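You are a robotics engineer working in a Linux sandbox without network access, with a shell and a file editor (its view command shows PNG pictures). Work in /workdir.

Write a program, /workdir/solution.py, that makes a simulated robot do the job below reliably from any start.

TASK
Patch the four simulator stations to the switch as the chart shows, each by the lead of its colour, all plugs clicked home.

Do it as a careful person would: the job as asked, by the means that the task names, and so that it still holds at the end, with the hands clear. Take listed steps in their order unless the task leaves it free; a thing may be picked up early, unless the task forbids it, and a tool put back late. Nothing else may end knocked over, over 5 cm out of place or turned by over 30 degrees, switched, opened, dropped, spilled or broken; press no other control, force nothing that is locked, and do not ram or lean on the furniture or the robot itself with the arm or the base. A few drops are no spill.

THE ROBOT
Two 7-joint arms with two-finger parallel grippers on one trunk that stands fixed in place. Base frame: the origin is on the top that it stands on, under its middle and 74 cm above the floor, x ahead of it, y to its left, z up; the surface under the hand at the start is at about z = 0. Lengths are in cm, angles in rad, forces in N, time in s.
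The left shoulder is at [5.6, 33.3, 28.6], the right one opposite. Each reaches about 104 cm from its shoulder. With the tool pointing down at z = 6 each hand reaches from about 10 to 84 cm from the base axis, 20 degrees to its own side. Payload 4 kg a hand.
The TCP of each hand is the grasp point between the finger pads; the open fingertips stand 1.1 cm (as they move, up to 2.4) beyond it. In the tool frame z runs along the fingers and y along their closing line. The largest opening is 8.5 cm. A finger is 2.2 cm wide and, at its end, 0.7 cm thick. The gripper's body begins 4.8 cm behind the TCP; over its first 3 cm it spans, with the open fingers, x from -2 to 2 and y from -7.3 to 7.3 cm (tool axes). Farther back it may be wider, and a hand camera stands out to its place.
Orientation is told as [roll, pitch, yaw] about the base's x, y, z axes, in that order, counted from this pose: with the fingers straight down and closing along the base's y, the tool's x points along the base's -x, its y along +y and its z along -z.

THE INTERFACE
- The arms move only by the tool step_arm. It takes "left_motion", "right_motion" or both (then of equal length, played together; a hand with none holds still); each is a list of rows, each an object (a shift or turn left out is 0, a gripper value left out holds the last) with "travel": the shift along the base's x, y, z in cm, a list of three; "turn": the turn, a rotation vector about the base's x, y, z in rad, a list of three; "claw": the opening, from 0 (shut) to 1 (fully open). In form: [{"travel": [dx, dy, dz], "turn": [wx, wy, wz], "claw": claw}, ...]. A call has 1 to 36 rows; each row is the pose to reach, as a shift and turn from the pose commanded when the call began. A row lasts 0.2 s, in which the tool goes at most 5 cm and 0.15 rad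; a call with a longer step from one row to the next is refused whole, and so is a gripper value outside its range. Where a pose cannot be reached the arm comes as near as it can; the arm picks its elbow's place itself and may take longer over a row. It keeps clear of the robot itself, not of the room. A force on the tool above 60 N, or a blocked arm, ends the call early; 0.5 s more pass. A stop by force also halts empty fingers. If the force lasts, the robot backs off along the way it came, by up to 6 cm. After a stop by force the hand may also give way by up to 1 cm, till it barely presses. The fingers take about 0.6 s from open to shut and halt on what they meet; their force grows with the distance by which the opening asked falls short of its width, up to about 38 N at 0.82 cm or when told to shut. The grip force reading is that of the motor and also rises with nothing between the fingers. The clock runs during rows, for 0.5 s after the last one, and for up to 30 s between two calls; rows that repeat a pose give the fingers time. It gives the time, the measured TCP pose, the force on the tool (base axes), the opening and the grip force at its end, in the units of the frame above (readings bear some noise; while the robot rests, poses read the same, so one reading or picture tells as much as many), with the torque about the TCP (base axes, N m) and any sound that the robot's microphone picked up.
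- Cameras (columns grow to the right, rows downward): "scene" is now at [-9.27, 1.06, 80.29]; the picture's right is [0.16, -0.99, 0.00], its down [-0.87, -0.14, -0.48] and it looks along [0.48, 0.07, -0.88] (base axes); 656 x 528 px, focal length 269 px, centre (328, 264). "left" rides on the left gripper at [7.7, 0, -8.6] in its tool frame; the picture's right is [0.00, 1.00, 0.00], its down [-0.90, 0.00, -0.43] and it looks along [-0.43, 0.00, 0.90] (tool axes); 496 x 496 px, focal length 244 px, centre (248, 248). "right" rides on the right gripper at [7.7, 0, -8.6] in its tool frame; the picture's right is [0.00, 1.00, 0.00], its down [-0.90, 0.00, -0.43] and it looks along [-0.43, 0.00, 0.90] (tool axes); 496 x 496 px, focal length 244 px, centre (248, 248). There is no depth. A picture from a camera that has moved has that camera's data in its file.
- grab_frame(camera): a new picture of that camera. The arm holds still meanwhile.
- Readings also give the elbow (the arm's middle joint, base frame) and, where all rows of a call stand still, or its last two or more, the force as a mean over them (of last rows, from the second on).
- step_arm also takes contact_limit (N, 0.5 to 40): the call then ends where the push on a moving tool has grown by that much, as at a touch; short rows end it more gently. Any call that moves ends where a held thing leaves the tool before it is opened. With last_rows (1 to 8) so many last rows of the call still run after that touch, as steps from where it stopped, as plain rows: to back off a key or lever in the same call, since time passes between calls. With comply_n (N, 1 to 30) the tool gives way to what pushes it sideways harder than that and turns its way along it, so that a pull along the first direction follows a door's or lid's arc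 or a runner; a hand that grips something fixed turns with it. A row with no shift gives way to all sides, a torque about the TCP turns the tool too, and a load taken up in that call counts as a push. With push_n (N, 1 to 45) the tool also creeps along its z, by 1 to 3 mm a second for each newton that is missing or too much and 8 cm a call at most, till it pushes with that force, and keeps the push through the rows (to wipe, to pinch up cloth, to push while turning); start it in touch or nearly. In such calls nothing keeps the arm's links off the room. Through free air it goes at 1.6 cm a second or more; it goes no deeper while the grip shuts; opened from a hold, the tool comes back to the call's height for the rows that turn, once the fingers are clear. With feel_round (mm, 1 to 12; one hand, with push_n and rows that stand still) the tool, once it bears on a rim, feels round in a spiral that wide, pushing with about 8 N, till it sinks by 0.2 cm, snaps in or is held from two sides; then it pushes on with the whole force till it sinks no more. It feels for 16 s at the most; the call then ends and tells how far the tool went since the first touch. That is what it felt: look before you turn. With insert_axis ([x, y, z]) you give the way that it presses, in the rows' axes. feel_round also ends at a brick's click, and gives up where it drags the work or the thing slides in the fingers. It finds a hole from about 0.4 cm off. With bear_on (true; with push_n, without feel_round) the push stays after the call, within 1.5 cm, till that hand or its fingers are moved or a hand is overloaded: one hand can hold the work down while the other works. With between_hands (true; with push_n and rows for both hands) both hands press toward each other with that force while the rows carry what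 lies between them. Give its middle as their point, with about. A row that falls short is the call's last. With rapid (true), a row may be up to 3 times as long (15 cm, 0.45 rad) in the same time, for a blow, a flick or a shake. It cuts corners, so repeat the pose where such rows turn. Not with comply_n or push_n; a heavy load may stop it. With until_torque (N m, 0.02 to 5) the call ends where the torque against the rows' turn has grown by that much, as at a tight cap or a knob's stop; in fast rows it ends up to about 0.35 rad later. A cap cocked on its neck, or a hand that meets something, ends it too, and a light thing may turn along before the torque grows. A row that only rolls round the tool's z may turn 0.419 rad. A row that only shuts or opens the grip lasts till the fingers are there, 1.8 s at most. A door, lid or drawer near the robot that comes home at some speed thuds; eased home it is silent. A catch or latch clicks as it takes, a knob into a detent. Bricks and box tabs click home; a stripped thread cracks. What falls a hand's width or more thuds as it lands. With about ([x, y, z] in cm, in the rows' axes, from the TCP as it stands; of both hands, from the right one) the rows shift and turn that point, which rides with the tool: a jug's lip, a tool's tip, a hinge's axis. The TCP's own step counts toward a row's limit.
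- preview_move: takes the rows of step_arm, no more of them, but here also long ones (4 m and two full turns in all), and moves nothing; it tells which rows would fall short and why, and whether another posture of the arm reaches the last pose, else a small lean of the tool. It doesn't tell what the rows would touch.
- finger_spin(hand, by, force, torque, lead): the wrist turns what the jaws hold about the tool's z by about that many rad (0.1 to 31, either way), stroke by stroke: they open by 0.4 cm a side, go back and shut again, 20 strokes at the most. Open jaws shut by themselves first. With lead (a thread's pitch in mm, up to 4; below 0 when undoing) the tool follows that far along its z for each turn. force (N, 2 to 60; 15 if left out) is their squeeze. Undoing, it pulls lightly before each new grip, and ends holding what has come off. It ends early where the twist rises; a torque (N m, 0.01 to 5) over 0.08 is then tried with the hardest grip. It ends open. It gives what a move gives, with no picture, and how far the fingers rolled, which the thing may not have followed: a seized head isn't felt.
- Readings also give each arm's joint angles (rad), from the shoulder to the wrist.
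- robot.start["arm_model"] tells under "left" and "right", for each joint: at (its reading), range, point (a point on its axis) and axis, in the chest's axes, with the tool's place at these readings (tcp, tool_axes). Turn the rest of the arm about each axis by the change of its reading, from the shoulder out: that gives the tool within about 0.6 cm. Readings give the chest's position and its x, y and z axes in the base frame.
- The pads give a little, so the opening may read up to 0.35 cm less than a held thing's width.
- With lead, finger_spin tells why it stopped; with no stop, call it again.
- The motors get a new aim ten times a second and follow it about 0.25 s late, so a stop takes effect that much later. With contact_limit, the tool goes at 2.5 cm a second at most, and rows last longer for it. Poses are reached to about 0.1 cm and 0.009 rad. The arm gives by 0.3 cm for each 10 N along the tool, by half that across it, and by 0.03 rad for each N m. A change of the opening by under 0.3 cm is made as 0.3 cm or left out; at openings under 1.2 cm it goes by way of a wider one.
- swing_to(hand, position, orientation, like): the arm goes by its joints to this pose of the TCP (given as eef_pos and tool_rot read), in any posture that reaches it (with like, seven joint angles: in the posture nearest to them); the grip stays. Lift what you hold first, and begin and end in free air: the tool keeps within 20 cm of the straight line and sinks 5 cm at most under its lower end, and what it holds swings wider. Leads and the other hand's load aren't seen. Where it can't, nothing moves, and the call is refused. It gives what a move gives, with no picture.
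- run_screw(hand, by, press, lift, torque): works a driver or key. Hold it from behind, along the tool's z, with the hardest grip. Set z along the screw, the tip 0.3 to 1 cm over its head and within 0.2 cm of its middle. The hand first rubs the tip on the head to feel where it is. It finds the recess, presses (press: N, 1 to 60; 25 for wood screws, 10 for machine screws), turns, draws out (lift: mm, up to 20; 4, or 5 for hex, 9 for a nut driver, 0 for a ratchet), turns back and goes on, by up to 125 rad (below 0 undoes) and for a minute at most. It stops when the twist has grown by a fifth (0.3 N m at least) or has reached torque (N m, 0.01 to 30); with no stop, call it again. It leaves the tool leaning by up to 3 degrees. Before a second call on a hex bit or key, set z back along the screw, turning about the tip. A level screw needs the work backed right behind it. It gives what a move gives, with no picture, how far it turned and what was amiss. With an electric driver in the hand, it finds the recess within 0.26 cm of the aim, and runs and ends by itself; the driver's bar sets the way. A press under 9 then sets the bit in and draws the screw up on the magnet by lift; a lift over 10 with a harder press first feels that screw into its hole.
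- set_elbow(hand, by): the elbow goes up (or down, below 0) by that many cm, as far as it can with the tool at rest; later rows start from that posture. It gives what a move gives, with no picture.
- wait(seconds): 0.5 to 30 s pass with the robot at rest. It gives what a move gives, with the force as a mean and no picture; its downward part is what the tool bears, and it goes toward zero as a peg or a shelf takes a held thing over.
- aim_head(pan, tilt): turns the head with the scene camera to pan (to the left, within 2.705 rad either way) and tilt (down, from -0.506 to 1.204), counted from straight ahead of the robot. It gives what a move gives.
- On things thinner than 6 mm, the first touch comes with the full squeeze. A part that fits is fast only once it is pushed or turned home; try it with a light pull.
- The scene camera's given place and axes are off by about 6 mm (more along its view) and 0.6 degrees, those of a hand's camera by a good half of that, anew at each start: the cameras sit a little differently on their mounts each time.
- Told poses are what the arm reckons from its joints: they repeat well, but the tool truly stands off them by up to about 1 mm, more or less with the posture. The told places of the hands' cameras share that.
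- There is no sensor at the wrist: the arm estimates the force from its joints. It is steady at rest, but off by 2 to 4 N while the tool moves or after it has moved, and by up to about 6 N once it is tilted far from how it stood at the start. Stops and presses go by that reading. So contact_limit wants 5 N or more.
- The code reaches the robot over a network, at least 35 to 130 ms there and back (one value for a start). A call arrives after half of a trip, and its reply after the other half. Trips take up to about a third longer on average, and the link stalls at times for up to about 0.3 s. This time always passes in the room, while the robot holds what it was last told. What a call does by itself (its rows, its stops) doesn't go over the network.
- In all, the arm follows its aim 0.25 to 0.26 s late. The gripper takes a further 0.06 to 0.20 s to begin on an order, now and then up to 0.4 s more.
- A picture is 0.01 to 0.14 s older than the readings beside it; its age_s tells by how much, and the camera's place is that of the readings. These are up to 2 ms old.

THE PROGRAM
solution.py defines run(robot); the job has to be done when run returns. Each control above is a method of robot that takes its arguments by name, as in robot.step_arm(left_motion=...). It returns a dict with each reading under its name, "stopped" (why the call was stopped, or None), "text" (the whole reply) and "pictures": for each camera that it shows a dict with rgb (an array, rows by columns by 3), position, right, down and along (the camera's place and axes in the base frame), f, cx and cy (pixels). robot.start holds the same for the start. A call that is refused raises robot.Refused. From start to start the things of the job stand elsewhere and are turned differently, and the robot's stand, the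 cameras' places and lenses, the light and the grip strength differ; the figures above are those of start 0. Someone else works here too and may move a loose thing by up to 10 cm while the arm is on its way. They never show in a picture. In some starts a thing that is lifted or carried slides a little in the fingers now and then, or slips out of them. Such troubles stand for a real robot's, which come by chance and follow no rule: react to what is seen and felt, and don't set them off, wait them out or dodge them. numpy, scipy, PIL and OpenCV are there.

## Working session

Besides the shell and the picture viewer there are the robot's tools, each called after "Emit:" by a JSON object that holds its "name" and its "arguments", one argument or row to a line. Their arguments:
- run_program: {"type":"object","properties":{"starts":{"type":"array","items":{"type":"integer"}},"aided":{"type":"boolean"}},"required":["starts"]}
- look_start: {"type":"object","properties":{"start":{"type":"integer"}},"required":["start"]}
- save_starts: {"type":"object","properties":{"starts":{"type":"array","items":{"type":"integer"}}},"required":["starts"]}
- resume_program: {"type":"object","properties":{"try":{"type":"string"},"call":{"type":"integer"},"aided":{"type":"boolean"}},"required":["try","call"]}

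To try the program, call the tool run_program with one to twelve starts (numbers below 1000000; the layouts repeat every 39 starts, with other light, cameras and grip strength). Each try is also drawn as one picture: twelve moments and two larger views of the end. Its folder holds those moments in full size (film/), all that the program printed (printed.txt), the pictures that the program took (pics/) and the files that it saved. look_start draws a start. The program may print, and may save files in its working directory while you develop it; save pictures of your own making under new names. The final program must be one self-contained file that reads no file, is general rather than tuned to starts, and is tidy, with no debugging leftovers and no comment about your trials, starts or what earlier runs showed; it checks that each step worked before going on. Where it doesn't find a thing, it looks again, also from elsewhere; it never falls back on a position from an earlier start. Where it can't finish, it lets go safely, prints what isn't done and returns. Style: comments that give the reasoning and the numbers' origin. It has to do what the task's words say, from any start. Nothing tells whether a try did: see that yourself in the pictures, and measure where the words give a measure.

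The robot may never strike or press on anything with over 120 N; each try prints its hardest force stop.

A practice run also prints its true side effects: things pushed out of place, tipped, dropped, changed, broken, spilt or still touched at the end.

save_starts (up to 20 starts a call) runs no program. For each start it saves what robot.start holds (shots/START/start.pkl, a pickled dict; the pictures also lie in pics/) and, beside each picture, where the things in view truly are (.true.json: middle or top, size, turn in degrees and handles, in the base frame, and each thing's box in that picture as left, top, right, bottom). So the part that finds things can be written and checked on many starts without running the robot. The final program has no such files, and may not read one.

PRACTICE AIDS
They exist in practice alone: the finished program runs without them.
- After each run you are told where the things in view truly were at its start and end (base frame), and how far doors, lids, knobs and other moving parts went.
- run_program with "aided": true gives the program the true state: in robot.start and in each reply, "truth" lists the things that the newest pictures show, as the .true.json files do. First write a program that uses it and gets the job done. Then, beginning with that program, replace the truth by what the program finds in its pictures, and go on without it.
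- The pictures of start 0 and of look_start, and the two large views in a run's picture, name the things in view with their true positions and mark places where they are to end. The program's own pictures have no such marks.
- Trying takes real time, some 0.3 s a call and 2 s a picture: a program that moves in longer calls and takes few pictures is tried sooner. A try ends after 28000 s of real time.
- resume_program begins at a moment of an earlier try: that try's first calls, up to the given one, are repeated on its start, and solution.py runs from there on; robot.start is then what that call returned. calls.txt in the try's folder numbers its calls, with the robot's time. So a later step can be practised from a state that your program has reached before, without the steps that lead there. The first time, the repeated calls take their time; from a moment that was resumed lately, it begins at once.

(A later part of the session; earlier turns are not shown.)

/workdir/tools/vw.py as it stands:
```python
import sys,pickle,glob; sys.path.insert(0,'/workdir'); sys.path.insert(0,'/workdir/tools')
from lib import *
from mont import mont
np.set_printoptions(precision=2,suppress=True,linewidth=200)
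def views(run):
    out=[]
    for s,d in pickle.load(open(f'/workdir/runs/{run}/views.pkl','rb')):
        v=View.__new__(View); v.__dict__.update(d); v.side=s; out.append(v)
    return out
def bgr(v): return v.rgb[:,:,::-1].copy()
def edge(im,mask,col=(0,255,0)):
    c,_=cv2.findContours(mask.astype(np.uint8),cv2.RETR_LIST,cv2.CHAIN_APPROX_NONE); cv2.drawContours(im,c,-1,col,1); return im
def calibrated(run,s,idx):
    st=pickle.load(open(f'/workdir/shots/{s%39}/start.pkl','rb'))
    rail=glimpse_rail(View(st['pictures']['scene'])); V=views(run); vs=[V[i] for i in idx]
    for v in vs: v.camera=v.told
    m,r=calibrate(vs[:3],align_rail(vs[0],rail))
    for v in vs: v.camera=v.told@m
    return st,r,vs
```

```bash
cd /workdir; cat src/e_rail.py src/g_plug.py tools/dev_log.py
```

```text
# ---------------------------------------------------------------- seeing the rail and the chart

PORT_HALF = np.array([0.45, 0.63])          # of a port's dark window: across the row, along it


def plane_grid(frame, forward, leftward, per_cm, height=0.0):
    """Points of a frame's x-y plane as seen from the robot: far rows first, left columns first."""
    xs = np.arange(forward[1], forward[0] - 1e-6, -1 / per_cm)
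    ys = np.arange(leftward[1], leftward[0] - 1e-6, -1 / per_cm)
    return placed(frame, np.stack(np.broadcast_arrays(xs[:, None], ys, height), -1))


def grey(rgb):
    return rgb.astype(np.float32).mean(-1)


def port_points(rail):
    return placed(rail, [(0, y, BOX_TOP) for y in PORT_OFFSETS])


def glimpse_rail(view):
    """The rail to about 2 cm, from afar: a navy block with a row of white boxes on its right."""
    grid = plane_grid(np.eye(4), (15, 70), (-70, 80), 2, BOX_TOP)
    colours = view.sample(grid) / np.median(view.rgb.reshape(-1, 3), 0).clip(1)
    navy = np.clip((colours[..., 2] - colours[..., :2].max(-1)) / (colours.sum(-1) + 0.3), 0, 0.1) * 10
    block = ndimage.uniform_filter(navy, (18, 32))
    beside = np.roll(ndimage.uniform_filter(colours.min(-1), (12, 40)), -44, 1)
    score = block * np.clip(beside, 0, 1)
    best = np.unravel_index(score.argmax(), score.shape)
    if score[best] < 0.25:
        return None
    # The block's front face shows too, so its middle lies about on the row of ports.
    return pose([grid[best][0], grid[best][1] - PORT_OFFSETS[2], 0], np.eye(3))


def _window_edge(half_rows, half_columns, per_cm):
    """A picture of the distance in cm from a port window's edge, below 0 inside."""
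    rows, columns = np.mgrid[-half_rows:half_rows + 1, -half_columns:half_columns + 1] / per_cm
    return np.maximum(np.abs(rows) - PORT_HALF[0], np.abs(columns) - PORT_HALF[1]).astype(np.float32)


def _edges(view, grid, per_cm):
    """Edge strength; glare can make a window lighter than its box, but its edges stay."""
    image = np.log(view.sample(grid, grey(view.rgb)) + 25)
    edges = ndimage.gaussian_gradient_magnitude(image, 0.06 * per_cm)
    return (edges * ndimage.minimum_filter(view.sample(grid, view.unhidden), 7)).astype(np.float32)


def align_rail(view, rail):
    """The rail to a few mm, by the row of dark windows in the white stations; None if that isn't seen."""
    per_cm, reach, rim = 8, 5, 1.5
    pattern = np.tanh(_window_edge(round(rim * per_cm), round(rim * per_cm), per_cm) / 0.25)
    best_score, best = 0.62, None
    for yaw in np.arange(-0.2, 0.21, 0.02):
        turned, scores = rail @ pose([0, 0, 0], turn(yaw * Z)), 0
        for y in PORT_OFFSETS[SWITCH_PORTS:]:
            grid = plane_grid(turned, (-rim - reach, rim + reach), (y - rim - reach, y + rim + reach), per_cm, BOX_TOP)
            scores += cv2.matchTemplate(view.sample(grid, grey(view.rgb)), pattern, cv2.TM_CCOEFF_NORMED) / STATIONS
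        _, score, _, (column, row) = cv2.minMaxLoc(scores)
        if score > best_score:
            best_score, best = score, turned @ pose([reach - row / per_cm, reach - column / per_cm, 0], np.eye(3))
    return best


def spot_ports(view, rail, reach):
    """{port: its middle in the picture} for the open ports seen within reach of where they should be."""
    per_cm, found = 25, {}
    pattern = np.exp(-(_window_edge(20, 24, per_cm) / 0.11) ** 2)
    for port, y in enumerate(PORT_OFFSETS):
        grid = plane_grid(rail, (-0.8 - reach, 0.8 + reach), (y - 0.96 - reach, y + 0.96 + reach), per_cm, BOX_TOP)
        scores = cv2.matchTemplate(_edges(view, grid, per_cm), pattern, cv2.TM_CCOEFF_NORMED)
        _, score, _, (column, row) = cv2.minMaxLoc(scores)
        if score > 0.48:
            top = np.where(scores > score - 0.03, scores - score + 0.03, 0)
            row, column = ndimage.center_of_mass(top)
            found[port] = view.project(placed(rail, [reach - row / per_cm, y + reach - column / per_cm, BOX_TOP]))
    return found


def calibrate(views, rail):
    """The camera's mount and the rail's pose that explain the ports in all views; None if none does.

    The hand turns between the views, which tells a shifted camera from a shifted rail.
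    """
    expected = np.array([0.4, 0.4, 0.4, 0.007, 0.007, 0.007])       # the mounts' stated scatter

    def unpack(x):
        return nudged(np.eye(4), x[:6]), rail @ pose([x[6], x[7], 0], turn(x[8] * Z))

    def misfit(x):
        mount, moved = unpack(x)
        points = port_points(moved)
        pixels = [view.project(points[port], view.told @ mount) - pixel for view, port, pixel in sightings]
        return np.r_[np.ravel(pixels) / 0.5, x[:6] / expected]

    for reach in (1.0, 0.32):
        sightings = [(view, port, pixel) for view in views for port, pixel in spot_ports(view, rail, reach).items()]
        if len(sightings) < 4 * len(views):
            return None
        fit = least_squares(misfit, np.zeros(9), loss="soft_l1", x_scale=np.r_[expected, 0.4, 0.4, 0.01])
        mount, rail = unpack(fit.x)
        for view in views:
            view.camera = view.told @ mount
    return (mount, rail) if np.median(np.abs(fit.fun[:-6])) < 2 else None

# ---------------------------------------------------------------- seeing the plugs

def _ring(x, radius):
    return [(x, radius * np.cos(a), radius * np.sin(a)) for a in np.arange(8) * np.pi / 4]


_CORNERS = np.array(list(product((-1, 1), repeat=3)))
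# Convex parts of a plug, as points in its frame; the boot's edges are rounded by 2 mm.
BOOT = np.vstack([_CORNERS * (BOOT_HALF - 0.17 * (1 - keep)) for keep in np.eye(3)])
RELIEF = np.array(_ring(-BOOT_HALF[0], 0.52) + _ring(-BOOT_HALF[0] - RELIEF_LENGTH, 0.27))
STUB = np.array(_ring(-BOOT_HALF[0], CORD_RADIUS) + _ring(-BOOT_HALF[0] - 2.0, CORD_RADIUS))
NOSE = _CORNERS * [NOSE_LENGTH / 2, 0.65, 0.4] + (BOOT_HALF[0] + NOSE_LENGTH / 2) * X
COLOURED = 0.12                 # a lead's strength is 0.3 to 0.9, the bench's under 0.05
FREE = np.array([2.0, 2.0, 2.0, 1.0, 1.0, 1.0])         # how far a fit may stray from its guess

Sighting = namedtuple("Sighting", "pose misfit unfilled")


def _inside(view, points, pixels):
    """How far each pixel lies inside the outline of a convex part, in pixels."""
    outline = view.project(points)
    outline = outline[cv2.convexHull(outline.astype(np.float32), returnPoints=False)[:, 0]]
    edges = np.roll(outline, -1, 0) - outline
    normals = unit(np.c_[-edges[:, 1], edges[:, 0]] + 1e-9)
    return (pixels @ normals.T - (outline * normals).sum(1)).min(1)


def _covered(view, plug, pixels):
    """How far each pixel would have the plug's colour; seen from the front, the nose hides some of it."""
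    depth = np.max([_inside(view, placed(plug, part), pixels) for part in (BOOT, RELIEF, STUB)], 0)
    if (view.camera[:3, 3] - plug[:3, 3]) @ plug[:3, 0] > BOOT_HALF[0]:
        depth = np.minimum(depth, -_inside(view, placed(plug, NOSE), pixels))
    return 0.5 + 0.5 * np.tanh(depth / max(1.0, view.scale_at(plug[:3, 3]) / 12))


def _evidence(view, colour, plug):
    """Pixels round the plug, how far each has its colour, and their weights; None if it is mostly hidden."""
    scale = view.scale_at(plug[:3, 3])
    stride = int(scale / 12) + 1
    outline = view.project(placed(plug, np.vstack([BOOT, RELIEF])))
    low, high = np.int_(outline.min(0) - 0.9 * scale), np.int_(outline.max(0) + 0.9 * scale)
    size = np.array(view.rgb.shape[1::-1])
    if (low < -0.9 * scale).any() or (high > size + 0.9 * scale).any():
        return None
    low, high = np.maximum(low, 0), np.minimum(high, size)
    pixels = np.mgrid[low[0]:high[0]:stride, low[1]:high[1]:stride].reshape(2, -1).T
    at = pixels[:, 1], pixels[:, 0]
    strength = view.colours[colour][at]
    own = strength > COLOURED
    others = np.any([image[at] > COLOURED for name, image in view.colours.items() if name != colour], 0)
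    known = (view.unhidden[at] > 0) & ~others
    if known[_covered(view, plug, pixels) > 0.5].mean() < 0.5:
        return None
    full = 0.85 * np.percentile(strength[own], 60) if own.any() else 1.0
    return pixels, np.minimum(strength / full, 1), (known | own) * stride / 12


def _shares(plug, view, pixels, filled, weights):
    """The shares of the boot's outline that are unfilled or spill over, and that are unfilled."""
    covered = _covered(view, plug, pixels)
    near = _inside(view, placed(plug, BOOT), pixels) > -0.35 * view.scale_at(plug[:3, 3])
    errors = np.array([np.abs(covered - filled), np.maximum(covered - filled, 0)])
    return errors @ (weights * near) / (covered @ (weights * near) + 1e-6)


def fit_plug(views, colour, guess, leeway=FREE, rounds=2):
    """The pose whose outline best fills the colour in the views; None if no view shows the place.

    The misfit is the worst view's share of the outline that is unfilled or spills over.
    A cord behind the plug also spills over, so the unfilled share is given by itself, too.
    """
    plug = guess

    def misfit(change):
        moved = nudged(guess, change)
        errors = [weights * (_covered(view, moved, pixels) - filled) for view, pixels, filled, weights in seen]
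        return np.r_[np.concatenate(errors), 0.15 * change / leeway]

    change = np.zeros(6)
    for _ in range(rounds):
        seen = [(view, *found) for view in views for found in [_evidence(view, colour, plug)] if found]
        if not seen:
            return None
        change = least_squares(misfit, change + 1e-3, x_scale=0.2, max_nfev=14, ftol=1e-3).x
        plug = nudged(guess, change)
    return Sighting(plug, *np.max([_shares(plug, *evidence) for evidence in seen], 0))


def unfilled_share(view, colour, plug):
    """How much of a plug's outline lacks its colour in a view; None if the view doesn't show the place."""
    found = _evidence(view, colour, plug)
    return found and _shares(plug, view, *found)[1]


def showing(views, colour, plug):
    """The views that show a plug at this pose."""
    return [view for view in views for share in [unfilled_share(view, colour, plug)] if share is not None and share < 0.3]


def _thick_places(views, colour, is_open):
    """Points where all views that can see them show the colour as thick as a boot, the likeliest first."""
    radii = [ndimage.distance_transform_edt(view.colours[colour] > COLOURED).astype(np.float32) for view in views]
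    places = []
    for view, radius in zip(views, radii):
        smooth = ndimage.gaussian_filter(radius, 1.5)
        rows, columns = np.nonzero((smooth == ndimage.maximum_filter(smooth, 9)) & (radius > 2.9))
        for pixel in zip(columns, rows):
            points = view.at_height(np.array(pixel), np.arange(0.3, min(view.camera[2, 3] - 8, 24), 0.15)[:, None])
            votes, voters = 0, 0
            for other, other_radius in zip(views, radii):
                depth = (points - other.camera[:3, 3]) @ other.camera[:3, 2]
                cm = other.sample(points[None], other_radius)[0] * depth / other.focal
                sees = (other.sample(points[None], other.unhidden)[0] > 0) & is_open(points, other.camera[:3, 3])
                votes = votes + sees * np.where((cm > 0.42) & (cm < 1.15), np.minimum(cm, 0.75), -1.0)
                voters = voters + sees
            votes = np.where(voters > 1, votes, 0)
            if len(points) and votes.max() > 1.0:
                places.append((votes.max(), points[votes > votes.max() - 0.03].mean(0)))
    kept = []
    for _, place in sorted(places, key=lambda item: -item[0]):
        if all(np.linalg.norm(place - other) > 1.2 for other in kept):
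            kept.append(place)
    return kept


def _likely_noses(views, colour, place):
    """The nose's two likeliest directions: colour goes on behind the boot, and ends before it."""
    k = np.arange(300) + 0.5
    rise = 1 - k / 150
    noses = np.c_[np.sqrt(1 - rise ** 2)[:, None] * np.c_[np.cos(2.39996 * k), np.sin(2.39996 * k)], rise]
    along, signs = np.array([(-2.6, 1), (-2.1, 1), (-1.6, 1), (0.9, 1), (1.9, -1), (2.4, -1)]).T
    points = place + noses[:, None] * along[:, None]
    scores = sum(np.minimum(view.sample(points, cv2.GaussianBlur(view.colours[colour], (0, 0), 1)), 0.3) @ signs
                 for view in views)
    best = noses[scores.argmax()]
    return best, noses[np.where(noses @ best < 0.7, scores, -np.inf).argmax()]


def find_plugs(views, colour, is_open):
    """The plugs of a colour that two or more views agree on, the surest first.

    is_open(points, eye) tells where a plug could be and be seen from the eye.
    """
    found = []
    for place in _thick_places(views, colour, is_open)[:6]:
        clear = [view for view in views if is_open(place[None], view.camera[:3, 3])[0]]
        guesses = [plug_pose(place, nose, unit(Z + 1e-3 * X - nose[2] * nose)) for nose in _likely_noses(clear, colour, place)]
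        guesses = [pose(place, Rotation.from_matrix(guess[:3, :3]).as_matrix()) for guess in guesses]
        fits = [fit for guess in guesses for fit in [fit_plug(clear, colour, guess, rounds=1)] if fit]
        if fits:
            best = min(fits, key=lambda fit: fit.misfit).pose
            fits = [fit_plug(clear, colour, best @ pose([0, 0, 0], turn(roll * X))) for roll in (0, np.pi / 4)]
            found += sorted(filter(None, fits), key=lambda fit: fit.misfit)[:1]
    kept = []
    for fit in sorted(found, key=lambda fit: fit.misfit):
        if fit.misfit < 0.3 and all(np.linalg.norm(fit.pose[:3, 3] - other.pose[:3, 3]) > 1.1 for other in kept):
            kept.append(fit)
    return kept

# ---- development logging
import sys, pickle, time, traceback, functools, builtins
_run = run; CAP = 1250
def run(robot):
    np.set_printoptions(precision=2, suppress=True, linewidth=220)
    LOG, TXT, JL, ST = [], [], [], dict(clock=0, truth=None, n=0)
    def say(*a): TXT.append('%6.1f #%d v%d ' % (ST['clock'], ST['n'], len(LOG)) + ' '.join(str(x) for x in a))
    G = globals(); STUCK = []
    G['print'] = lambda *a: (say('PRINT', *a) if not hasattr(a[0], 'told') else None)
    class Spy:
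        Refused = robot.Refused; start = robot.start
        def __getattr__(self, name):
            def call(**k):
                ST['n'] += 1
                if ST['clock'] > CAP: raise TimeoutError('cap')
                try: r = getattr(robot, name)(**k)
                except robot.Refused as e:
                    say('REFUSAL', name, k.get('hand'), str(e)[:60], 'from', JL and JL[-1][2].get(k.get('hand')), 'like', np.array(k.get('like', 0)).round(3).tolist()); raise
                ST['clock'] = r.get('clock', ST['clock'])
                if r.get('truth') and r.get('pictures'): ST['truth'] = r['truth']
                heard = [l for l in r['text'].split('\n') if 'heard' in l or 'first touch' in l]
                if r.get('stopped') or heard:
                    sides = [s for s in ('left', 'right') if s + '_motion' in k]
                    say('   ', name, {a: b for a, b in k.items() if 'motion' not in a and a not in ('position','orientation','like')}, r.get('stopped'), heard, ['F%s at%s w%.2f' % (np.array(r[s + '_force']), np.array(r[s + '_eef_pos']), r[s + '_gripper_width']) for s in sides])
                    if 'feel_round' in k and ST.get('P') and ST['P'].held is not None:
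                        P = ST['P']; P.arm.read(r); say('    SEAT est', np.linalg.solve(P.arm.rail, P.arm.tool @ P.held)[:3, 3] - [0, PORT_OFFSETS[ST['port']], SEATED_HEIGHT])
                ST['text'] = r['text']; JL.append((ST['n'], name, {s: r.get(s + '_joint angles') for s in ('left', 'right')}))
                if name == 'preview_move' and 'short' in r['text']: say('PREVIEW', r['text'][:260])
                return r
            return call
    def truths(colour):
        return [(np.array(t['centre']), round(t['yaw']), t['tilt'], t['foot_top_z'][1]) for t in ST['truth'] or [] if t['name'] == colour + ' network plug']
    def near(c, p): return sorted(truths(c), key=lambda t: np.linalg.norm(t[0] - p))[:1]
    def ps(P): return '%s nose%s roll%.0f' % (P[:3, 3], P[:3, 0], np.degrees(np.arctan2(P[2, 1], P[2, 2])))
    def hs(H): 
        G = np.linalg.inv(H); return 'tip%s lean%.1f' % (G[:3, 3] + FINGER_REACH * G[:3, 2], np.degrees(np.arctan2(-G[2, 2], G[0, 2])))
    def wrap(owner, name, show, before=None):
        if not isinstance(owner, dict) and not hasattr(owner, name): return
        f = getattr(owner, name) if not isinstance(owner, dict) else owner[name]
        def g(*a, **k):
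            t = time.process_time()
            if before: before(*a)
            try: r = f(*a, **k)
            except Setback as e:
                if not hasattr(e, 'told'): say('SETBACK in', name, ':', e, [l for l in ST['text'].split('\n') if 'short' in l] if 'short' in str(e) else '', mis()); e.told = 1; 'no free way' in str(e) and STUCK.append(ST['travel'])
                raise
            m = show(r, *a) if show else None
            if m: say(name, m, '(%.1fs)' % (time.process_time() - t))
            return r
        if isinstance(owner, dict): owner[name] = g
        else: setattr(owner, name, g)
    wrap(Arm, 'picture', lambda v, arm: LOG.append((arm.side, dict(rgb=v.rgb, told=v.told, camera=v.camera, focal=v.focal, centre=v.centre, tool=v.tool, opening=v.opening, truth=[t for t in ST['truth'] or [] if 'plug' in t['name']], note=None))))
    wrap(G, 'fit_plug', lambda r, *a: ST.update(fit=r))
    def mis(): return 'mis %.2f/%.2f' % ST['fit'][1:] if ST.get('fit') else 'nofit'
    def cs(C):
        if not C: return 'none'
        r = C.route
        return '%s plug%s port %s lean %.0f roll %.2f cost %.1f %s way%s' % (C.arm.side, C.plug[:2, 3].round(), r.port, np.degrees(r.lean), r.frame[2, 1], C.cost, ps(r.goal) if r.port is None else r.goal[:2, 2].round(), r.way)
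    wrap(Patcher, '__init__', lambda r, s, *a: ST.update(P=s))
    wrap(Patcher, 'survey', lambda r, s, arm: '%s %s' % (arm.side, arm.rail[:2, 3]))
    wrap(Patcher, 'study_chart', lambda r, *a: str(r))
    wrap(Patcher, 'look_for', lambda r, s, c, *a: '%s %s %s T%s' % (c, s.arm.side, [ps(p) for p in r[0]], [t for t in truths(c) if not 6.5 < t[0][2] < 6.95]))
    wrap(Patcher, 'way_to_port', lambda r, *a: cs(r) if len(a) == 3 else None); wrap(Patcher, 'way_to_spot', lambda r, *a: cs(r))
    wrap(Patcher, 'look_again', lambda r, s, c, *a: LOG[-1][1].update(note=('near', c, r)) or ps(r) + ' ' + mis())
    wrap(Patcher, 'grip', lambda r, s, c, *a: 'w %.2f %s' % (s.arm.opening, hs(s.held)))
    wrap(Patcher, 'onward_route', lambda r, *a: 'port %d seat%s run %s way%s' % (r.port, r.goal[:2, 2].round(), r.run_in, r.way))
    wrap(Patcher, 'check_hold', lambda r, s, c, *a: LOG[-1][1].update(note=('held', c, s.arm.tool @ s.held)) or '%s %s at %s T%s' % (hs(s.held), mis(), placed(s.arm.tool @ s.held, [.65, 0, 0]), near(c, s.arm.tool[:3, 3])))
    wrap(Patcher, 'push_home', lambda r, s, c, R: 'DONE %s %d' % (c, R.port), lambda s, c, R: ST.update(port=R.port))
    wrap(Arm, 'press_down', lambda r, a, n: 'snap' if a.latches > n else 'NOSNAP F%s' % a.force)
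    wrap(Patcher, 'arrange', lambda r, s, *a: str(r) + str(s.last_seen))
    wrap(Patcher, 'travel', None, lambda s, arm, q, goal=None: ST.update(travel=dict(side=arm.side, a=arm.joints, b=q, goal=goal, rail=s.rail, chart=s.chart, filled=dict(s.filled), other=s.other(arm).joints)))
    wrap(Patcher, 'inspect', lambda r, s: 'filled %s latches %d' % (sorted(s.filled), sum(a.latches for a in s.arms)))
    wrap(G, 'unfilled_share', lambda r, v, c, p: '%s %s %s' % (c, p[:2, 3], r and round(r, 2)) if sys._getframe(2).f_code.co_name == 'inspect' or sys._getframe(3).f_code.co_name == 'inspect' and sys._getframe(2).f_code.co_name != 'showing' else None)
    wrap(Patcher, 'in_port', lambda r, s, c, p, v: '%s %d %s T%s' % (c, p, r and ('%s %.2f/%.2f' % (np.linalg.solve(s.arm.rail, r.pose)[:3, 3] - [0, PORT_OFFSETS[p], SEATED_HEIGHT], r.misfit, r.unfilled)), near(c, port_points(s.rail)[p])) if p in s.filled or (r and r.unfilled < .3) else None)
    wrap(Patcher, 'look_across', lambda r, s, arm, p, a: 'none' if not r else None)
    wrap(Patcher, 'withdraw', lambda r, s, arm, *a: 'to %s' % arm.tool[:3, 3])
    wrap(Patcher, 'lay_down', lambda r, *a: 'laid')
    for name in G.get('EXTRA_WRAPS', []): wrap(Patcher, name, lambda r, *a: 'ok ' + str(r)[:150])
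    for name in ('advance', 'let_go', 'plug_in'): wrap(Patcher, name, None)
    try: _run(Spy())
    except TimeoutError: say('CAP')
    except Exception: say('CRASH', traceback.format_exc()); builtins.print(TXT[-1][-150:])
    finally:
        P = ST.get('P')
        say('END filled', sorted(P.filled) if P else None, 'setbacks', sum('SETBACK' in l for l in TXT)); builtins.print(TXT[-1])
        pickle.dump(STUCK, open('stuck.pkl', 'wb'))
        pickle.dump(JL, open('joints.pkl', 'wb'))
        open('log.txt', 'w').write('\n'.join(TXT) + '\n')
        pickle.dump(LOG, open('views.pkl', 'wb'))
```

```bash
cd /workdir; cat tools/lg.sh tools/ctx.sh; ls runs | tail -5; for s in 8 9; do echo == $s; grep -nE "look_for|way_to|SETBACK|DONE|grip|laid" runs/024_start$s/log.txt | head -22 | cut -c1-260; done
```

```text
#!/bin/bash
# lg.sh RUN [regex] [width]
grep -E '^ *[0-9]+\.[0-9] #' /workdir/runs/$1/log.txt | grep -E "${2:-.}" | sed -e 's/array//g; s/; the commanded pose is now the measured one//; s/stopped in row//; s/ the right tool went since the first touch//; s/it sank and bears again, or is held from two sides/sank/; s/{.push_n[^}]*}/FEEL/; s/; the commanded pose now lies[^[]*//; s/the force on the tool changed by as much as was asked/TOUCH/; s/  */ /g; s/ (0\.[0-9]s)$//' | cut -c1-${3:-260}
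#!/bin/bash
# ctx.sh RUN regex before after [width] [max matches]
/workdir/tools/lg.sh $1 . ${5:-200} | grep -E -m ${6:-99} -B$3 -A$4 "$2" | sed -e 's/SETBACK in /!/; s/{.contact_limit.: \([0-9]*\)}/CL\1/; s/step_arm //'
024_start5
024_start6
024_start7
024_start8
024_start9
== 8
5:  64.2 #32 v11 look_for red right ['[31.13 19.35  0.64] nose[-0.07 -1.    0.  ] roll0', '[35.33 19.03  0.64] nose[-0.06 -1.    0.  ] roll0'] T[(array([31.1, 18.7,  0.7]), 175, 90, 1.3), (array([35.3, 18.4,  0.7]), 175, 90, 1.3)] (1.9s)
6:  64.2 #32 v11 way_to_port left plug[31. 19.] port 2 lean 30 roll 0.00 cost 15.8 [1. 0.] way[1.64 0.7 ] (2.4s)
7:  64.2 #32 v11 way_to_spot right plug[31. 19.] port None lean 80 roll 0.00 cost 11.5 [30.16 15.25  0.65] nose[-0. -1.  0.] roll0 way[0.07 0.  ] (1.9s)
8:  92.4 #42 v14 look_for red left ['[35.41 18.96  0.67] nose[-0.05 -1.   -0.  ] roll0', '[31.22 19.31  0.67] nose[-0.06 -1.   -0.  ] roll0'] T[(array([31.1, 18.7,  0.7]), 175, 90, 1.3), (array([35.3, 18.4,  0.7]), 175, 90, 1.3)] (2.0s)
9:  92.4 #42 v14 way_to_port left plug[31. 19.] port 2 lean 30 roll 0.00 cost 14.1 [1. 0.] way[1.63 0.7 ] (2.8s)
10:  92.4 #42 v14 way_to_spot left plug[35. 19.] port None lean 80 roll 0.13 cost 17.4 [33.66 15.26  0.65] nose[-0. -1.  0.] roll0 way[0.06 0.  ] (1.2s)
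13: 111.2 #51 v16 grip w 1.39 tip[ 0.28 -0.    0.63] lean30.2 (0.5s)
21: 134.5 #63 v18 push_home DONE red 2 (0.1s)
23: 160.0 #76 v21 look_for red left ['[36.84 18.44  0.72] nose[-0.04 -1.   -0.  ] roll90'] T[(array([36.7, 17.8,  0.7]), -169, 90, 1.4)] (1.4s)
24: 160.0 #76 v21 way_to_port right plug[37. 18.] port 5 lean -62 roll 0.41 cost 14.6 [ 0. -1.] way[0.16 0.  ] (0.4s)
25: 160.0 #76 v21 way_to_spot left plug[37. 18.] port None lean 118 roll 0.41 cost 13.5 [33.66 15.26  0.65] nose[-0. -1.  0.] roll0 way[-0.06  0.  ] (1.1s)
26: 188.0 #90 v24 look_for red right ['[36.82 18.51  0.66] nose[-0.05 -1.   -0.  ] roll0'] T[(array([36.7, 17.8,  0.7]), -169, 90, 1.4)] (1.5s)
27: 188.0 #90 v24 way_to_port right plug[37. 19.] port 5 lean -62 roll 0.41 cost 11.1 [-1. -0.] way[-1.41  0.7 ] (0.4s)
30: 206.7 #99 v26 grip w 1.44 tip[-0.02  0.    0.69] lean62.0 (1.1s)
33: 211.1 #101 v26 SETBACK in plug_in : the right arm was stopped in row 5 (right hand): the held thing left the tool; the commanded pose is now the measured one  mis 0.12/0.05
35: 229.3 #112 v29 look_for red right ['[39.1  16.38  0.71] nose[-0.01 -1.   -0.  ] roll0'] T[(array([38.9, 15.6,  1. ]), 172, 90, 1.7)] (1.3s)
36: 229.3 #112 v29 way_to_port none (0.0s)
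37: 229.3 #112 v29 way_to_spot none (0.1s)
38: 229.3 #112 v29 SETBACK in advance : neither arm can take the red plug  mis 0.17/0.03
40: 242.4 #121 v32 look_for red right ['[38.95 16.36  0.98] nose[-0.01 -1.   -0.  ] roll87'] T[(array([38.9, 15.6,  1. ]), 172, 90, 1.7)] (1.6s)
41: 242.4 #121 v32 way_to_port none (0.0s)
42: 242.4 #121 v32 way_to_spot none (0.1s)
== 9
5:  52.5 #31 v11 look_for red right ['[35.35 19.45  0.67] nose[-0.07 -1.   -0.  ] roll0', '[31.16 19.83  0.67] nose[-0.08 -1.   -0.  ] roll0'] T[(array([31.2, 19. ,  0.7]), 175, 90, 1.3), (array([35.4, 18.7,  0.7]), 175, 90, 1.3)] (1.7s)
6:  52.5 #31 v11 way_to_port left plug[31. 20.] port 2 lean 30 roll 0.00 cost 15.7 [ 1. -0.] way[1.65 0.7 ] (2.6s)
7:  52.5 #31 v11 way_to_spot right plug[35. 19.] port None lean 80 roll 0.13 cost 9.1 [26.52 18.93  0.65] nose[-0.71 -0.71  0.  ] roll0 way[-0.7  0. ] (1.5s)
8:  80.6 #42 v14 look_for red left ['[31.3  19.75  0.64] nose[-0.07 -1.   -0.  ] roll0', '[35.49 19.36  0.64] nose[-0.07 -1.   -0.  ] roll-0'] T[(array([31.2, 19. ,  0.7]), 175, 90, 1.3), (array([35.4, 18.7,  0.7]), 175, 90, 1.3)] (1.6s)
9:  80.6 #42 v14 way_to_port left plug[31. 20.] port 2 lean 30 roll 0.00 cost 14.1 [ 1. -0.] way[1.64 0.7 ] (2.4s)
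10:  80.6 #42 v14 way_to_spot left plug[31. 20.] port None lean 100 roll 0.00 cost 7.8 [26.52 18.93  0.65] nose[-0.38 -0.92  0.  ] roll0 way[-0.33  0.  ] (1.5s)
13:  98.9 #51 v16 grip w 1.40 tip[ 0.22 -0.    0.61] lean29.9 (0.7s)
21: 134.0 #64 v18 push_home DONE red 2 (0.1s)
23: 158.1 #76 v21 look_for red left ['[37.08 18.72  0.7 ] nose[ 0.12 -0.99 -0.  ] roll90'] T[(array([37.2, 18. ,  0.7]), -162, 90, 1.4)] (1.1s)
24: 158.1 #76 v21 way_to_port right plug[37. 19.] port 5 lean -62 roll 0.41 cost 12.2 [ 0. -1.] way[-0.01  0.  ] (0.6s)
25: 195.3 #93 v25 look_for red left ['[37.1  18.73  0.7 ] nose[ 0.12 -0.99 -0.  ] roll90'] T[(array([37.2, 18. ,  0.7]), -162, 90, 1.4)] (1.4s)
26: 195.3 #93 v25 way_to_port right plug[37. 19.] port 5 lean -62 roll 0.41 cost 12.2 [ 0. -1.] way[-0.01  0.  ] (0.6s)
27: 233.1 #110 v29 look_for red left ['[37.09 18.7   0.71] nose[ 0.12 -0.99 -0.  ] roll90'] T[(array([37.2, 18. ,  0.7]), -162, 90, 1.4)] (1.7s)
28: 233.1 #110 v29 way_to_port right plug[37. 19.] port 5 lean -62 roll 0.41 cost 12.2 [ 0. -1.] way[-0.01  0.  ] (0.7s)
29: 272.6 #128 v33 look_for red left ['[37.1  18.72  0.71] nose[ 0.12 -0.99 -0.  ] roll90'] T[(array([37.2, 18. ,  0.7]), -162, 90, 1.4)] (2.1s)
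30: 272.6 #128 v33 way_to_port right plug[37. 19.] port 5 lean -62 roll 0.41 cost 12.2 [ 0. -1.] way[-0.01  0.  ] (0.7s)
31: 310.6 #145 v37 look_for red left ['[37.09 18.73  0.71] nose[ 0.12 -0.99 -0.  ] roll90'] T[(array([37.2, 18. ,  0.7]), -162, 90, 1.4)] (2.2s)
32: 310.6 #145 v37 way_to_port right plug[37. 19.] port 5 lean -62 roll 0.41 cost 12.2 [ 0. -1.] way[-0.01  0.  ] (0.7s)
33: 351.3 #163 v41 look_for red left ['[37.1  18.71  0.71] nose[ 0.12 -0.99 -0.  ] roll90'] T[(array([37.2, 18. ,  0.7]), -162, 90, 1.4)] (1.6s)
34: 351.3 #163 v41 way_to_port right plug[37. 19.] port 5 lean -62 roll 0.41 cost 12.2 [ 0. -1.] way[-0.01  0.  ] (0.6s)
35: 390.2 #181 v45 look_for red left ['[37.09 18.71  0.71] nose[ 0.12 -0.99 -0.  ] roll90'] T[(array([37.2, 18. ,  0.7]), -162, 90, 1.4)] (1.7s)
36: 390.2 #181 v45 way_to_port right plug[37. 19.] port 5 lean -62 roll 0.41 cost 12.2 [ 0. -1.] way[-0.01  0.  ] (0.6s)
```

```bash
cd /workdir; ls runs/024_start8 runs/024_start8/film; cd tools; python sv.py '024_start8:9,19,27,113,125,149' 3 1.0; cat sv.py | head -30
```

```text
runs/024_start8:
calls.txt
film
film.png
joints.pkl
log.txt
pics
printed.txt
solution.py
stuck.pkl
views.pkl

runs/024_start8/film:
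00_0s.png
01_39s.png
02_92s.png
03_138s.png
04_200s.png
05_277s.png
06_441s.png
07_614s.png
08_767s.png
09_902s.png
10_1116s.png
11_1251s.png
# sv.py RUN 'idx list (1-based as in the log: vN = picture N)' cols scale [crop x0,y0,x1,y1]
from vw import *
ims=[]
cols=int(sys.argv[2]); k=float(sys.argv[3]); crop=eval(sys.argv[4]) if len(sys.argv)>4 else (0,0,496,496)
for item in sys.argv[1].split(';'):
    run,idx=item.split(':'); V=views(run)
    for i in eval('['+idx+']'):
        im=bgr(V[i-1 if i>0 else i])[crop[1]:crop[3],crop[0]:crop[2]]
        im=cv2.resize(im,None,fx=k,fy=k,interpolation=cv2.INTER_AREA if k<1 else cv2.INTER_CUBIC); cv2.putText(im,f'{run[9:]}:{i}',(3,14),0,.5,(0,0,255),2); ims.append(im)
mont(ims,cols,'/workdir/v/a.png')
```

View /workdir/v/a.png

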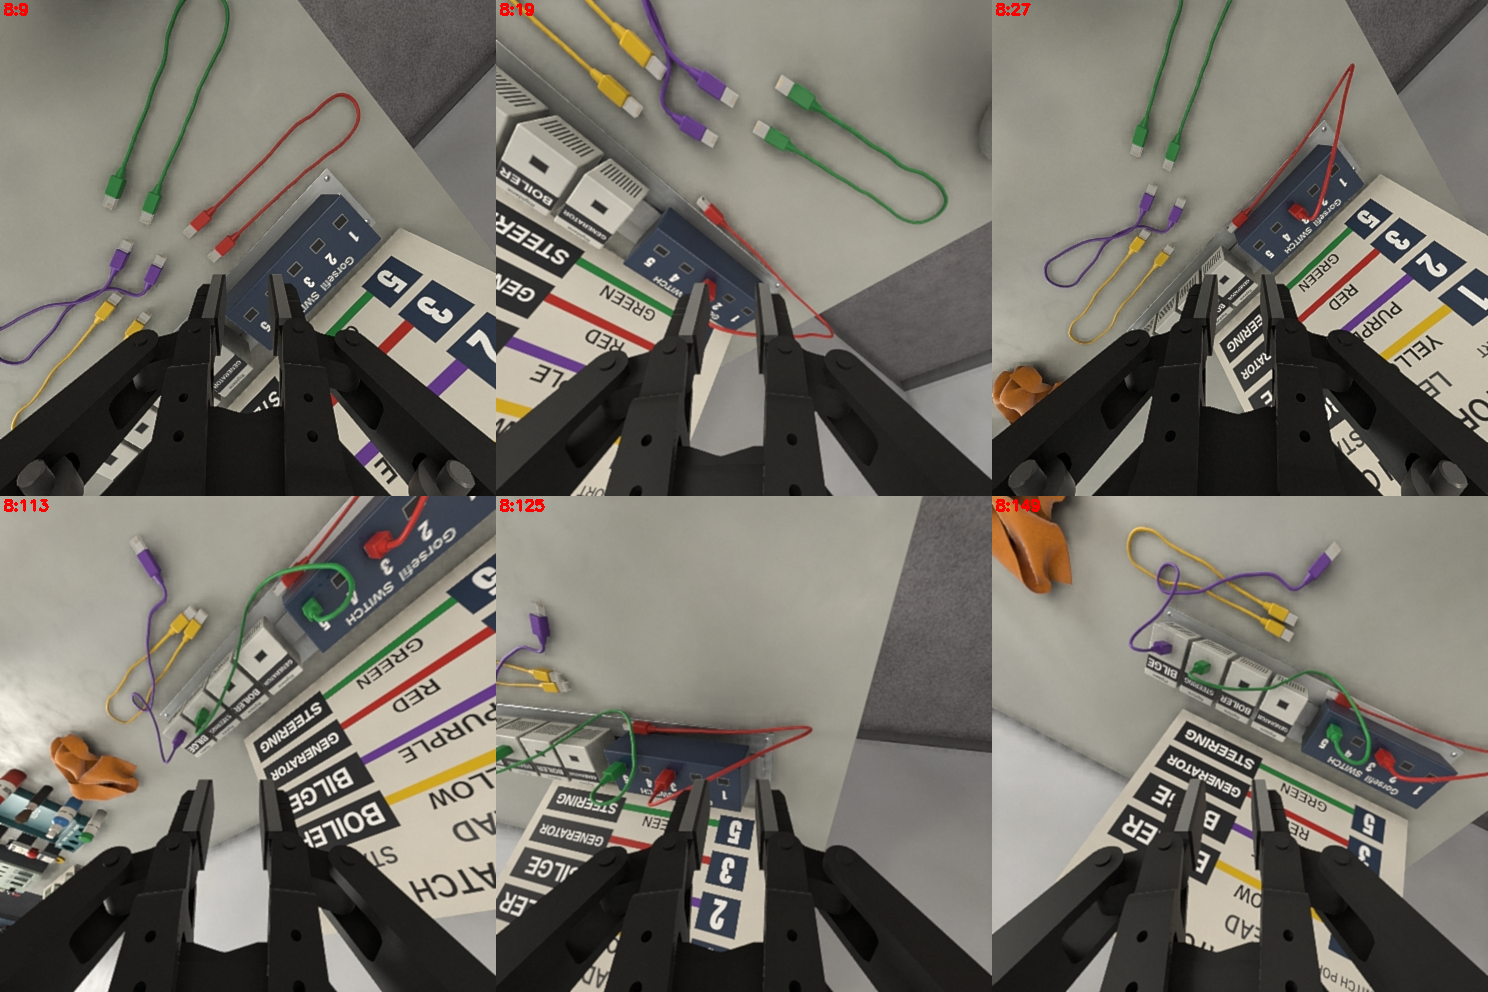

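```bash
cd /workdir; tools/lg.sh 024_start2 . 230 | awk '$1>285 && $1<670' | grep -vE "look_again|withdraw" | cut -c1-230
```

```text
 290.9 #145 v37 look_for green right ['[ 9.29 13.81 0.65] nose[-0.6 -0.8 -0. ] roll-0'] T[(([ 8.9, 13.1, 0.7]), 142, 90, 1.3), (([ 9.2, 11.2, 0.7]), 136, 90, 1.3)] (1.3s)
 290.9 #145 v37 way_to_port right plug[ 9. 14.] port 4 lean 54 roll -0.00 cost 2.7 [-1. 0.] way[-0.94 0. ]
 302.6 #153 v39 grip w 1.41 tip[-0.13 -0. 0.59] lean54.1
 302.6 #154 v39 onward_route port 4 seat[-1. 0.] run 4.0 way[-0.93 0. ]
 306.6 #156 v40 check_hold tip[-0.22 0.15 0.59] lean54.2 mis 0.18/0.04 at [ 8.65 13.08 8.89] T[(([ 8.8, 13.1, 8.9]), 142, 91, 9.6)]
 315.5 #158 v41 check_hold tip[-0.12 0.16 0.59] lean54.2 mis 0.07/0.04 at [32.58 11.24 8.52] T[(([32.6, 11.1, 8.5]), 91, 2, 10.4)]
 335.4 #160 v41 step_arm FEEL None ['the right tool went since the first touch: [-0.26, 0.05, -0.84]'] ['F[ 9. -8.1 10.1] at[33.97 11.1 8.99] w1.41']
 335.4 #160 v41 SEAT est [-0.07 0.05 0.18]
 347.7 #173 v41 press_down NOSNAP F[ 4.8 -8.5 11.1]
 349.0 #174 v41 step_arm {'contact_limit': 15} 2 (right hand): TOUCH[] ['F[ 0.7 -1.2 2.1] at[33.8 11.13 8.54] w1.41']
 349.0 #174 v41 SETBACK in push_home : the right arm was 2 (right hand): TOUCH
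 380.7 #185 v44 look_for green right ['[10.02 14.09 1.24] nose[-0.88 -0.43 -0.19] roll-0', '[12.67 11.26 0.9 ] nose[-0.45 -0.89 -0.01] roll3'] T[(([ 9.6, 13.7, 0.9]), 118, 77, 2.0), (([12.6, 10.6, 0.7]), 154, 90, 1.3)] (1.6s)
 380.7 #185 v44 way_to_port right plug[13. 11.] port 4 lean 62 roll 0.05 cost 3.0 [-1. 0.] way[-1.1 0. ]
 393.3 #193 v46 grip w 1.43 tip[-0.05 -0. 0.23] lean61.9 (1.2s)
 393.3 #194 v46 onward_route port 4 seat[-1. 0.] run 4.0 way[-1.1 0. ]
 397.1 #196 v47 check_hold tip[-0.15 0.22 0.23] lean61.9 mis 0.09/0.05 at [12.09 10.61 9.14] T[(([12.3, 10.6, 8.9]), 153, 90, 9.6)]
 404.9 #198 v48 check_hold tip[-0.12 0.21 0.24] lean62.0 mis 0.07/0.05 at [32.69 11.21 8.44] T[(([32.9, 11.1, 8.5]), 94, 1, 10.3)]
 424.5 #200 v48 step_arm FEEL None ['the right tool went since the first touch: [-0.35, 0.2, -0.51]'] ['F[-8.5 -7.9 10.8] at[33.93 11.12 9.37] w1.41']
 424.5 #200 v48 SEAT est [-0.37 0.16 0.7 ]
 437.9 #214 v48 press_down NOSNAP F[-4.5 -6.1 11.2]
 440.6 #215 v48 SETBACK in push_home : the green plug did not click home mis 0.07/0.05
 480.3 #227 v51 look_for green right ['[11.38 13.81 1.03] nose[-0.95 -0.32 -0.03] roll58', '[14.42 13.2 1.02] nose[-0.88 -0.48 -0.01] roll71'] T[(([10.8, 13.4, 0.9]), 109, 90, 1.9), (([14. , 12.7, 0.9]), 120, 90, 1.7)] (1.4s)
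 480.3 #227 v51 way_to_port right plug[14. 13.] port 7 lean 38 roll -0.30 cost 11.7 [-0. -1.] way[0.91 0. ] (7.6s)
 512.5 #237 v53 grip w 1.41 tip[ 0.17 -0. 0.56] lean38.0
 512.5 #238 v53 onward_route port 7 seat[-1. 0.] run 4.0 way[-0.65 0. ]
 516.4 #240 v54 check_hold tip[0.18 0.2 0.57] lean38.0 mis 0.09/0.05 at [13.71 13.09 9.16] T[(([13.8, 13.1, 8.9]), 117, 88, 9.8)]
 527.1 #242 v55 check_hold tip[0.37 0.18 0.57] lean38.0 mis 0.06/0.03 at [32.49 -7.24 8.59] T[(([32.7, -7.4, 8.5]), 90, 2, 10.4)]
 546.9 #244 v55 step_arm FEEL None ['the right tool went since the first touch: [0.08, 0.15, -0.64]'] ['F[ 3.1 -1.3 4.7] at[34.47 -7.22 9.29] w1.41']
 546.9 #244 v55 SEAT est [0.11 0.06 0.41]
 549.7 #247 v55 step_arm {} None ['heard: snap'] ['F[ 0.2 -2.4 11.5] at[34.44 -7.25 8.8 ] w1.41']
 550.7 #248 v55 press_down snap
 550.7 #248 v55 push_home DONE green 7
 577.5 #258 v57 SETBACK in travel : no free way for the right arm mis 0.16/0.13
 577.5 #258 v57 look_across none (1.2s)
 577.5 #258 v57 look_for green right ['[11.85 10.91 1.1 ] nose[-0.46 0.87 -0.17] roll90'] T[(([11.7, 11.3, 0.8]), 29, 78, 1.8)] (1.7s)
 577.5 #258 v57 way_to_port right plug[12. 11.] port 4 lean 54 roll -0.00 cost 9.2 [-1. 0.] way[ 1.07 -0.7 ] (2.9s)
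 597.6 #267 v59 grip w 1.43 tip[ 0.03 -0. 0.35] lean53.9 (1.0s)
 597.6 #268 v59 onward_route port 4 seat[-1. 0.] run 4.0 way[1.07 0. ]
 601.6 #270 v60 check_hold tip[0.02 0.08 0.34] lean53.8 mis 0.14/0.06 at [11.78 11.46 9.01] T[(([11.8, 11.3, 9.1]), 28, 78, 10.1)]
 609.5 #272 v61 check_hold tip[0.13 0.15 0.34] lean53.8 mis 0.10/0.05 at [32.63 11.31 8.65] T[(([32.5, 11.2, 8.7]), 89, 11, 10.6)]
 623.8 #274 v61 step_arm FEEL 5 (right hand): sank ['the right tool went since the first touch: [-0.44, -0.1, -0.35]'] ['F[-1.6 -1.6 2.8] at[33.96 10.9 9.51] w1.41']
 623.8 #274 v61 SEAT est [-0.38 -0.12 0.86]
 637.2 #288 v61 press_down NOSNAP F[1. 0.7 5.4]
 639.6 #289 v61 SETBACK in push_home : the green plug did not click home mis 0.10/0.05
 669.0 #300 v64 look_for green right ['[16.74 7.75 0.67] nose[ 0.47 0.88 -0. ] roll0'] T[(([17. , 8.3, 0.9]), -28, 90, 1.9)]
 669.0 #300 v64 way_to_port right plug[17. 8.] port 4 lean 70 roll 0.00 cost 8.2 [-1. 0.] way[ 2.05 -0.7 ] (1.8s)
```

```bash
cd /workdir; tools/lg.sh 024_start7 "look_for (yel|pur)|SETBACK" 250 | awk '$1>600' | head -12; cd tools;  python sv.py '024_start7:9,65,75,89,92,101' 3 1.0
```

```text
 650.3 #300 v67 look_for purple right ['[20.13 -0.17 0.65] nose[-0.37 0.93 0. ] roll-0', '[23.98 1.61 0.65] nose[-0.41 0.91 0. ] roll-0'] T[(([20. , 0.5, 0.7]), 22, 90, 1.3), (([23.8, 2.2, 0.7]), 25, 90, 1.3)] (1.1s)
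 675.2 #311 v70 look_for purple left ['[24.01 1.76 0.68] nose[-0.39 0.92 -0. ] roll-0', '[20.14 0.07 0.69] nose[-0.34 0.94 -0. ] roll-0'] T[(([20. , 0.5, 0.7]), 22, 90, 1.3), (([23.8, 2.2, 0.7]), 25, 90, 1.3)] (1.5s)
 738.5 #343 v77 look_for purple left ['[20.15 -0.05 0.74] nose[-0.4 0.92 -0. ] roll90'] T[(([20. , 0.4, 0.7]), 25, 90, 1.3)] (1.1s)
 773.1 #356 v79 SETBACK in onward_route : as it is held, the purple plug can't reach a port mis 0.21/0.09
 794.2 #367 v82 look_for purple left ['[20.36 -0.06 0.65] nose[-0.42 0.91 0. ] roll-0'] T[(([20.1, 0.4, 0.7]), 27, 90, 1.3)]
 820.5 #377 v84 look_for purple right ['[20.21 -0.25 0.91] nose[-0.43 0.9 -0.1 ] roll-0'] T[(([20.1, 0.4, 0.7]), 27, 90, 1.3)]
 903.3 #419 v91 look_for yellow right ['[31.84 4.75 1.07] nose[-0.09 1. 0.01] roll-3'] T[(([33.3, 6.1, 2.2]), -91, 54, 4.0), (([32. , 5.6, 0.7]), 112, 90, 1.4)] (1.5s)
 923.1 #428 v93 SETBACK in grip : the fingers missed the yellow boot mis 0.20/0.11
 980.3 #457 v103 look_for yellow right ['[56.41 4.05 16.99] nose[ 0.21 -0.95 -0.21] roll-45'] T[(([33.4, 7.2, 1.5]), -84, 69, 2.8), (([32. , 6.6, 0.7]), 123, 90, 1.4)] (5.9s)
 980.3 #457 v103 SETBACK in advance : neither arm can take the yellow plug mis 0.30/0.25
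1031.1 #488 v115 look_for yellow right ['[57.52 15.98 16.45] nose[ 0.14 0.99 -0.1 ] roll41'] T[(([33.4, 7.2, 1.5]), -84, 69, 2.8), (([32. , 6.6, 0.7]), 123, 90, 1.4)] (5.2s)
1031.1 #488 v115 SETBACK in advance : neither arm can take the yellow plug mis 0.30/0.17
```

View /workdir/v/a.png

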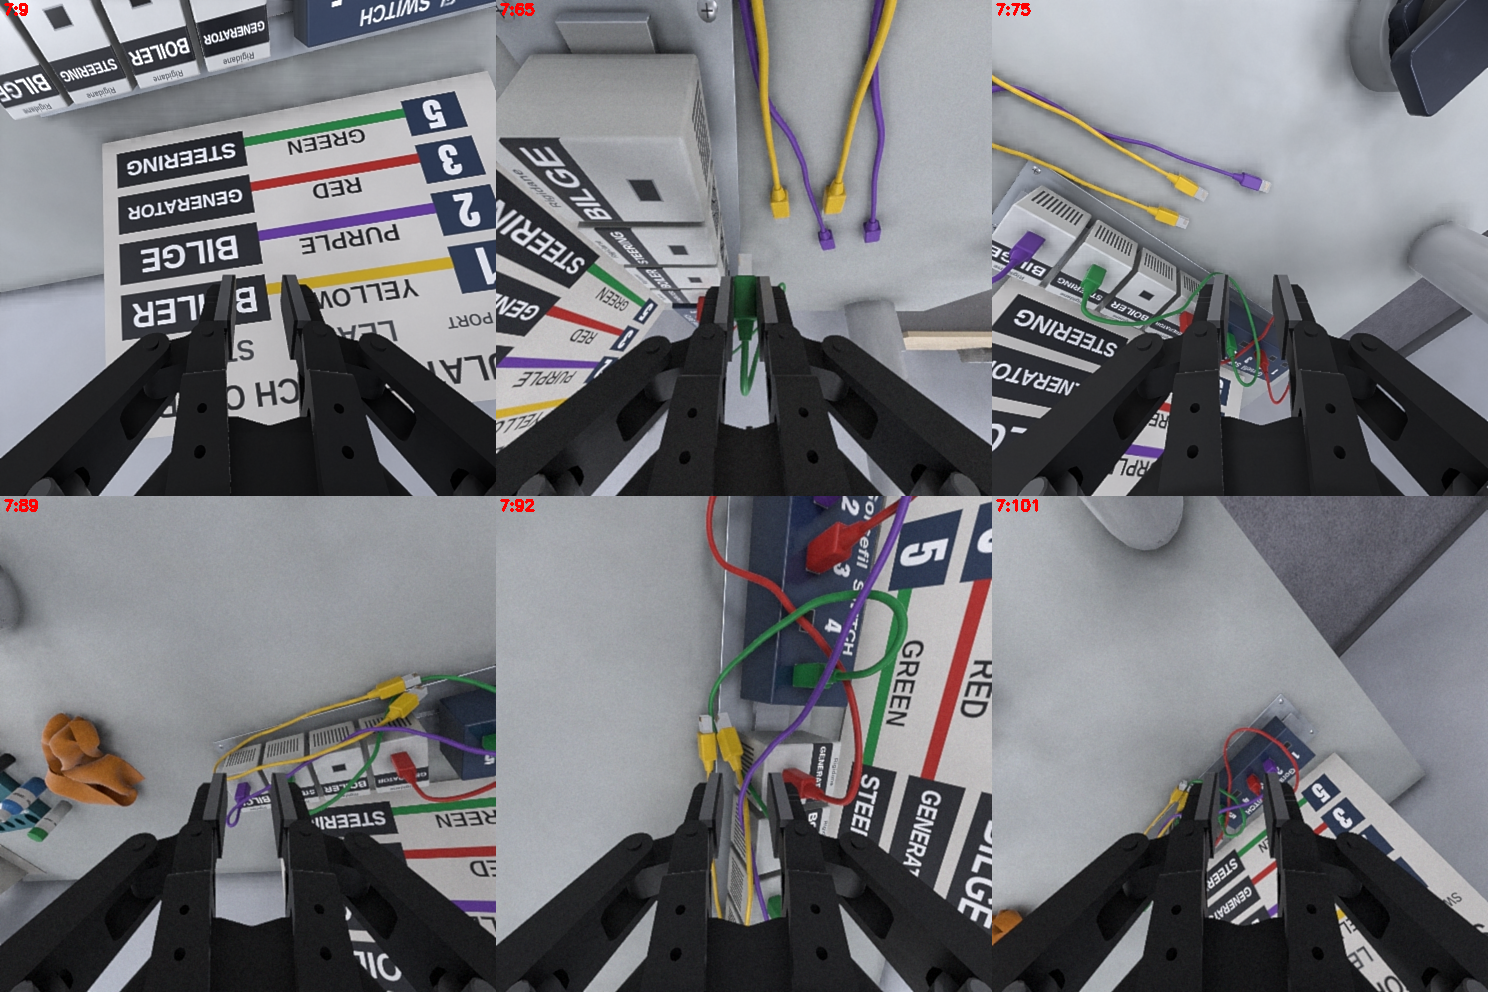

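```bash
cd /workdir/tools;  python sv.py '024_start2:35,41,42,48,61,62' 3 1.0
```

```text
(no output)
```

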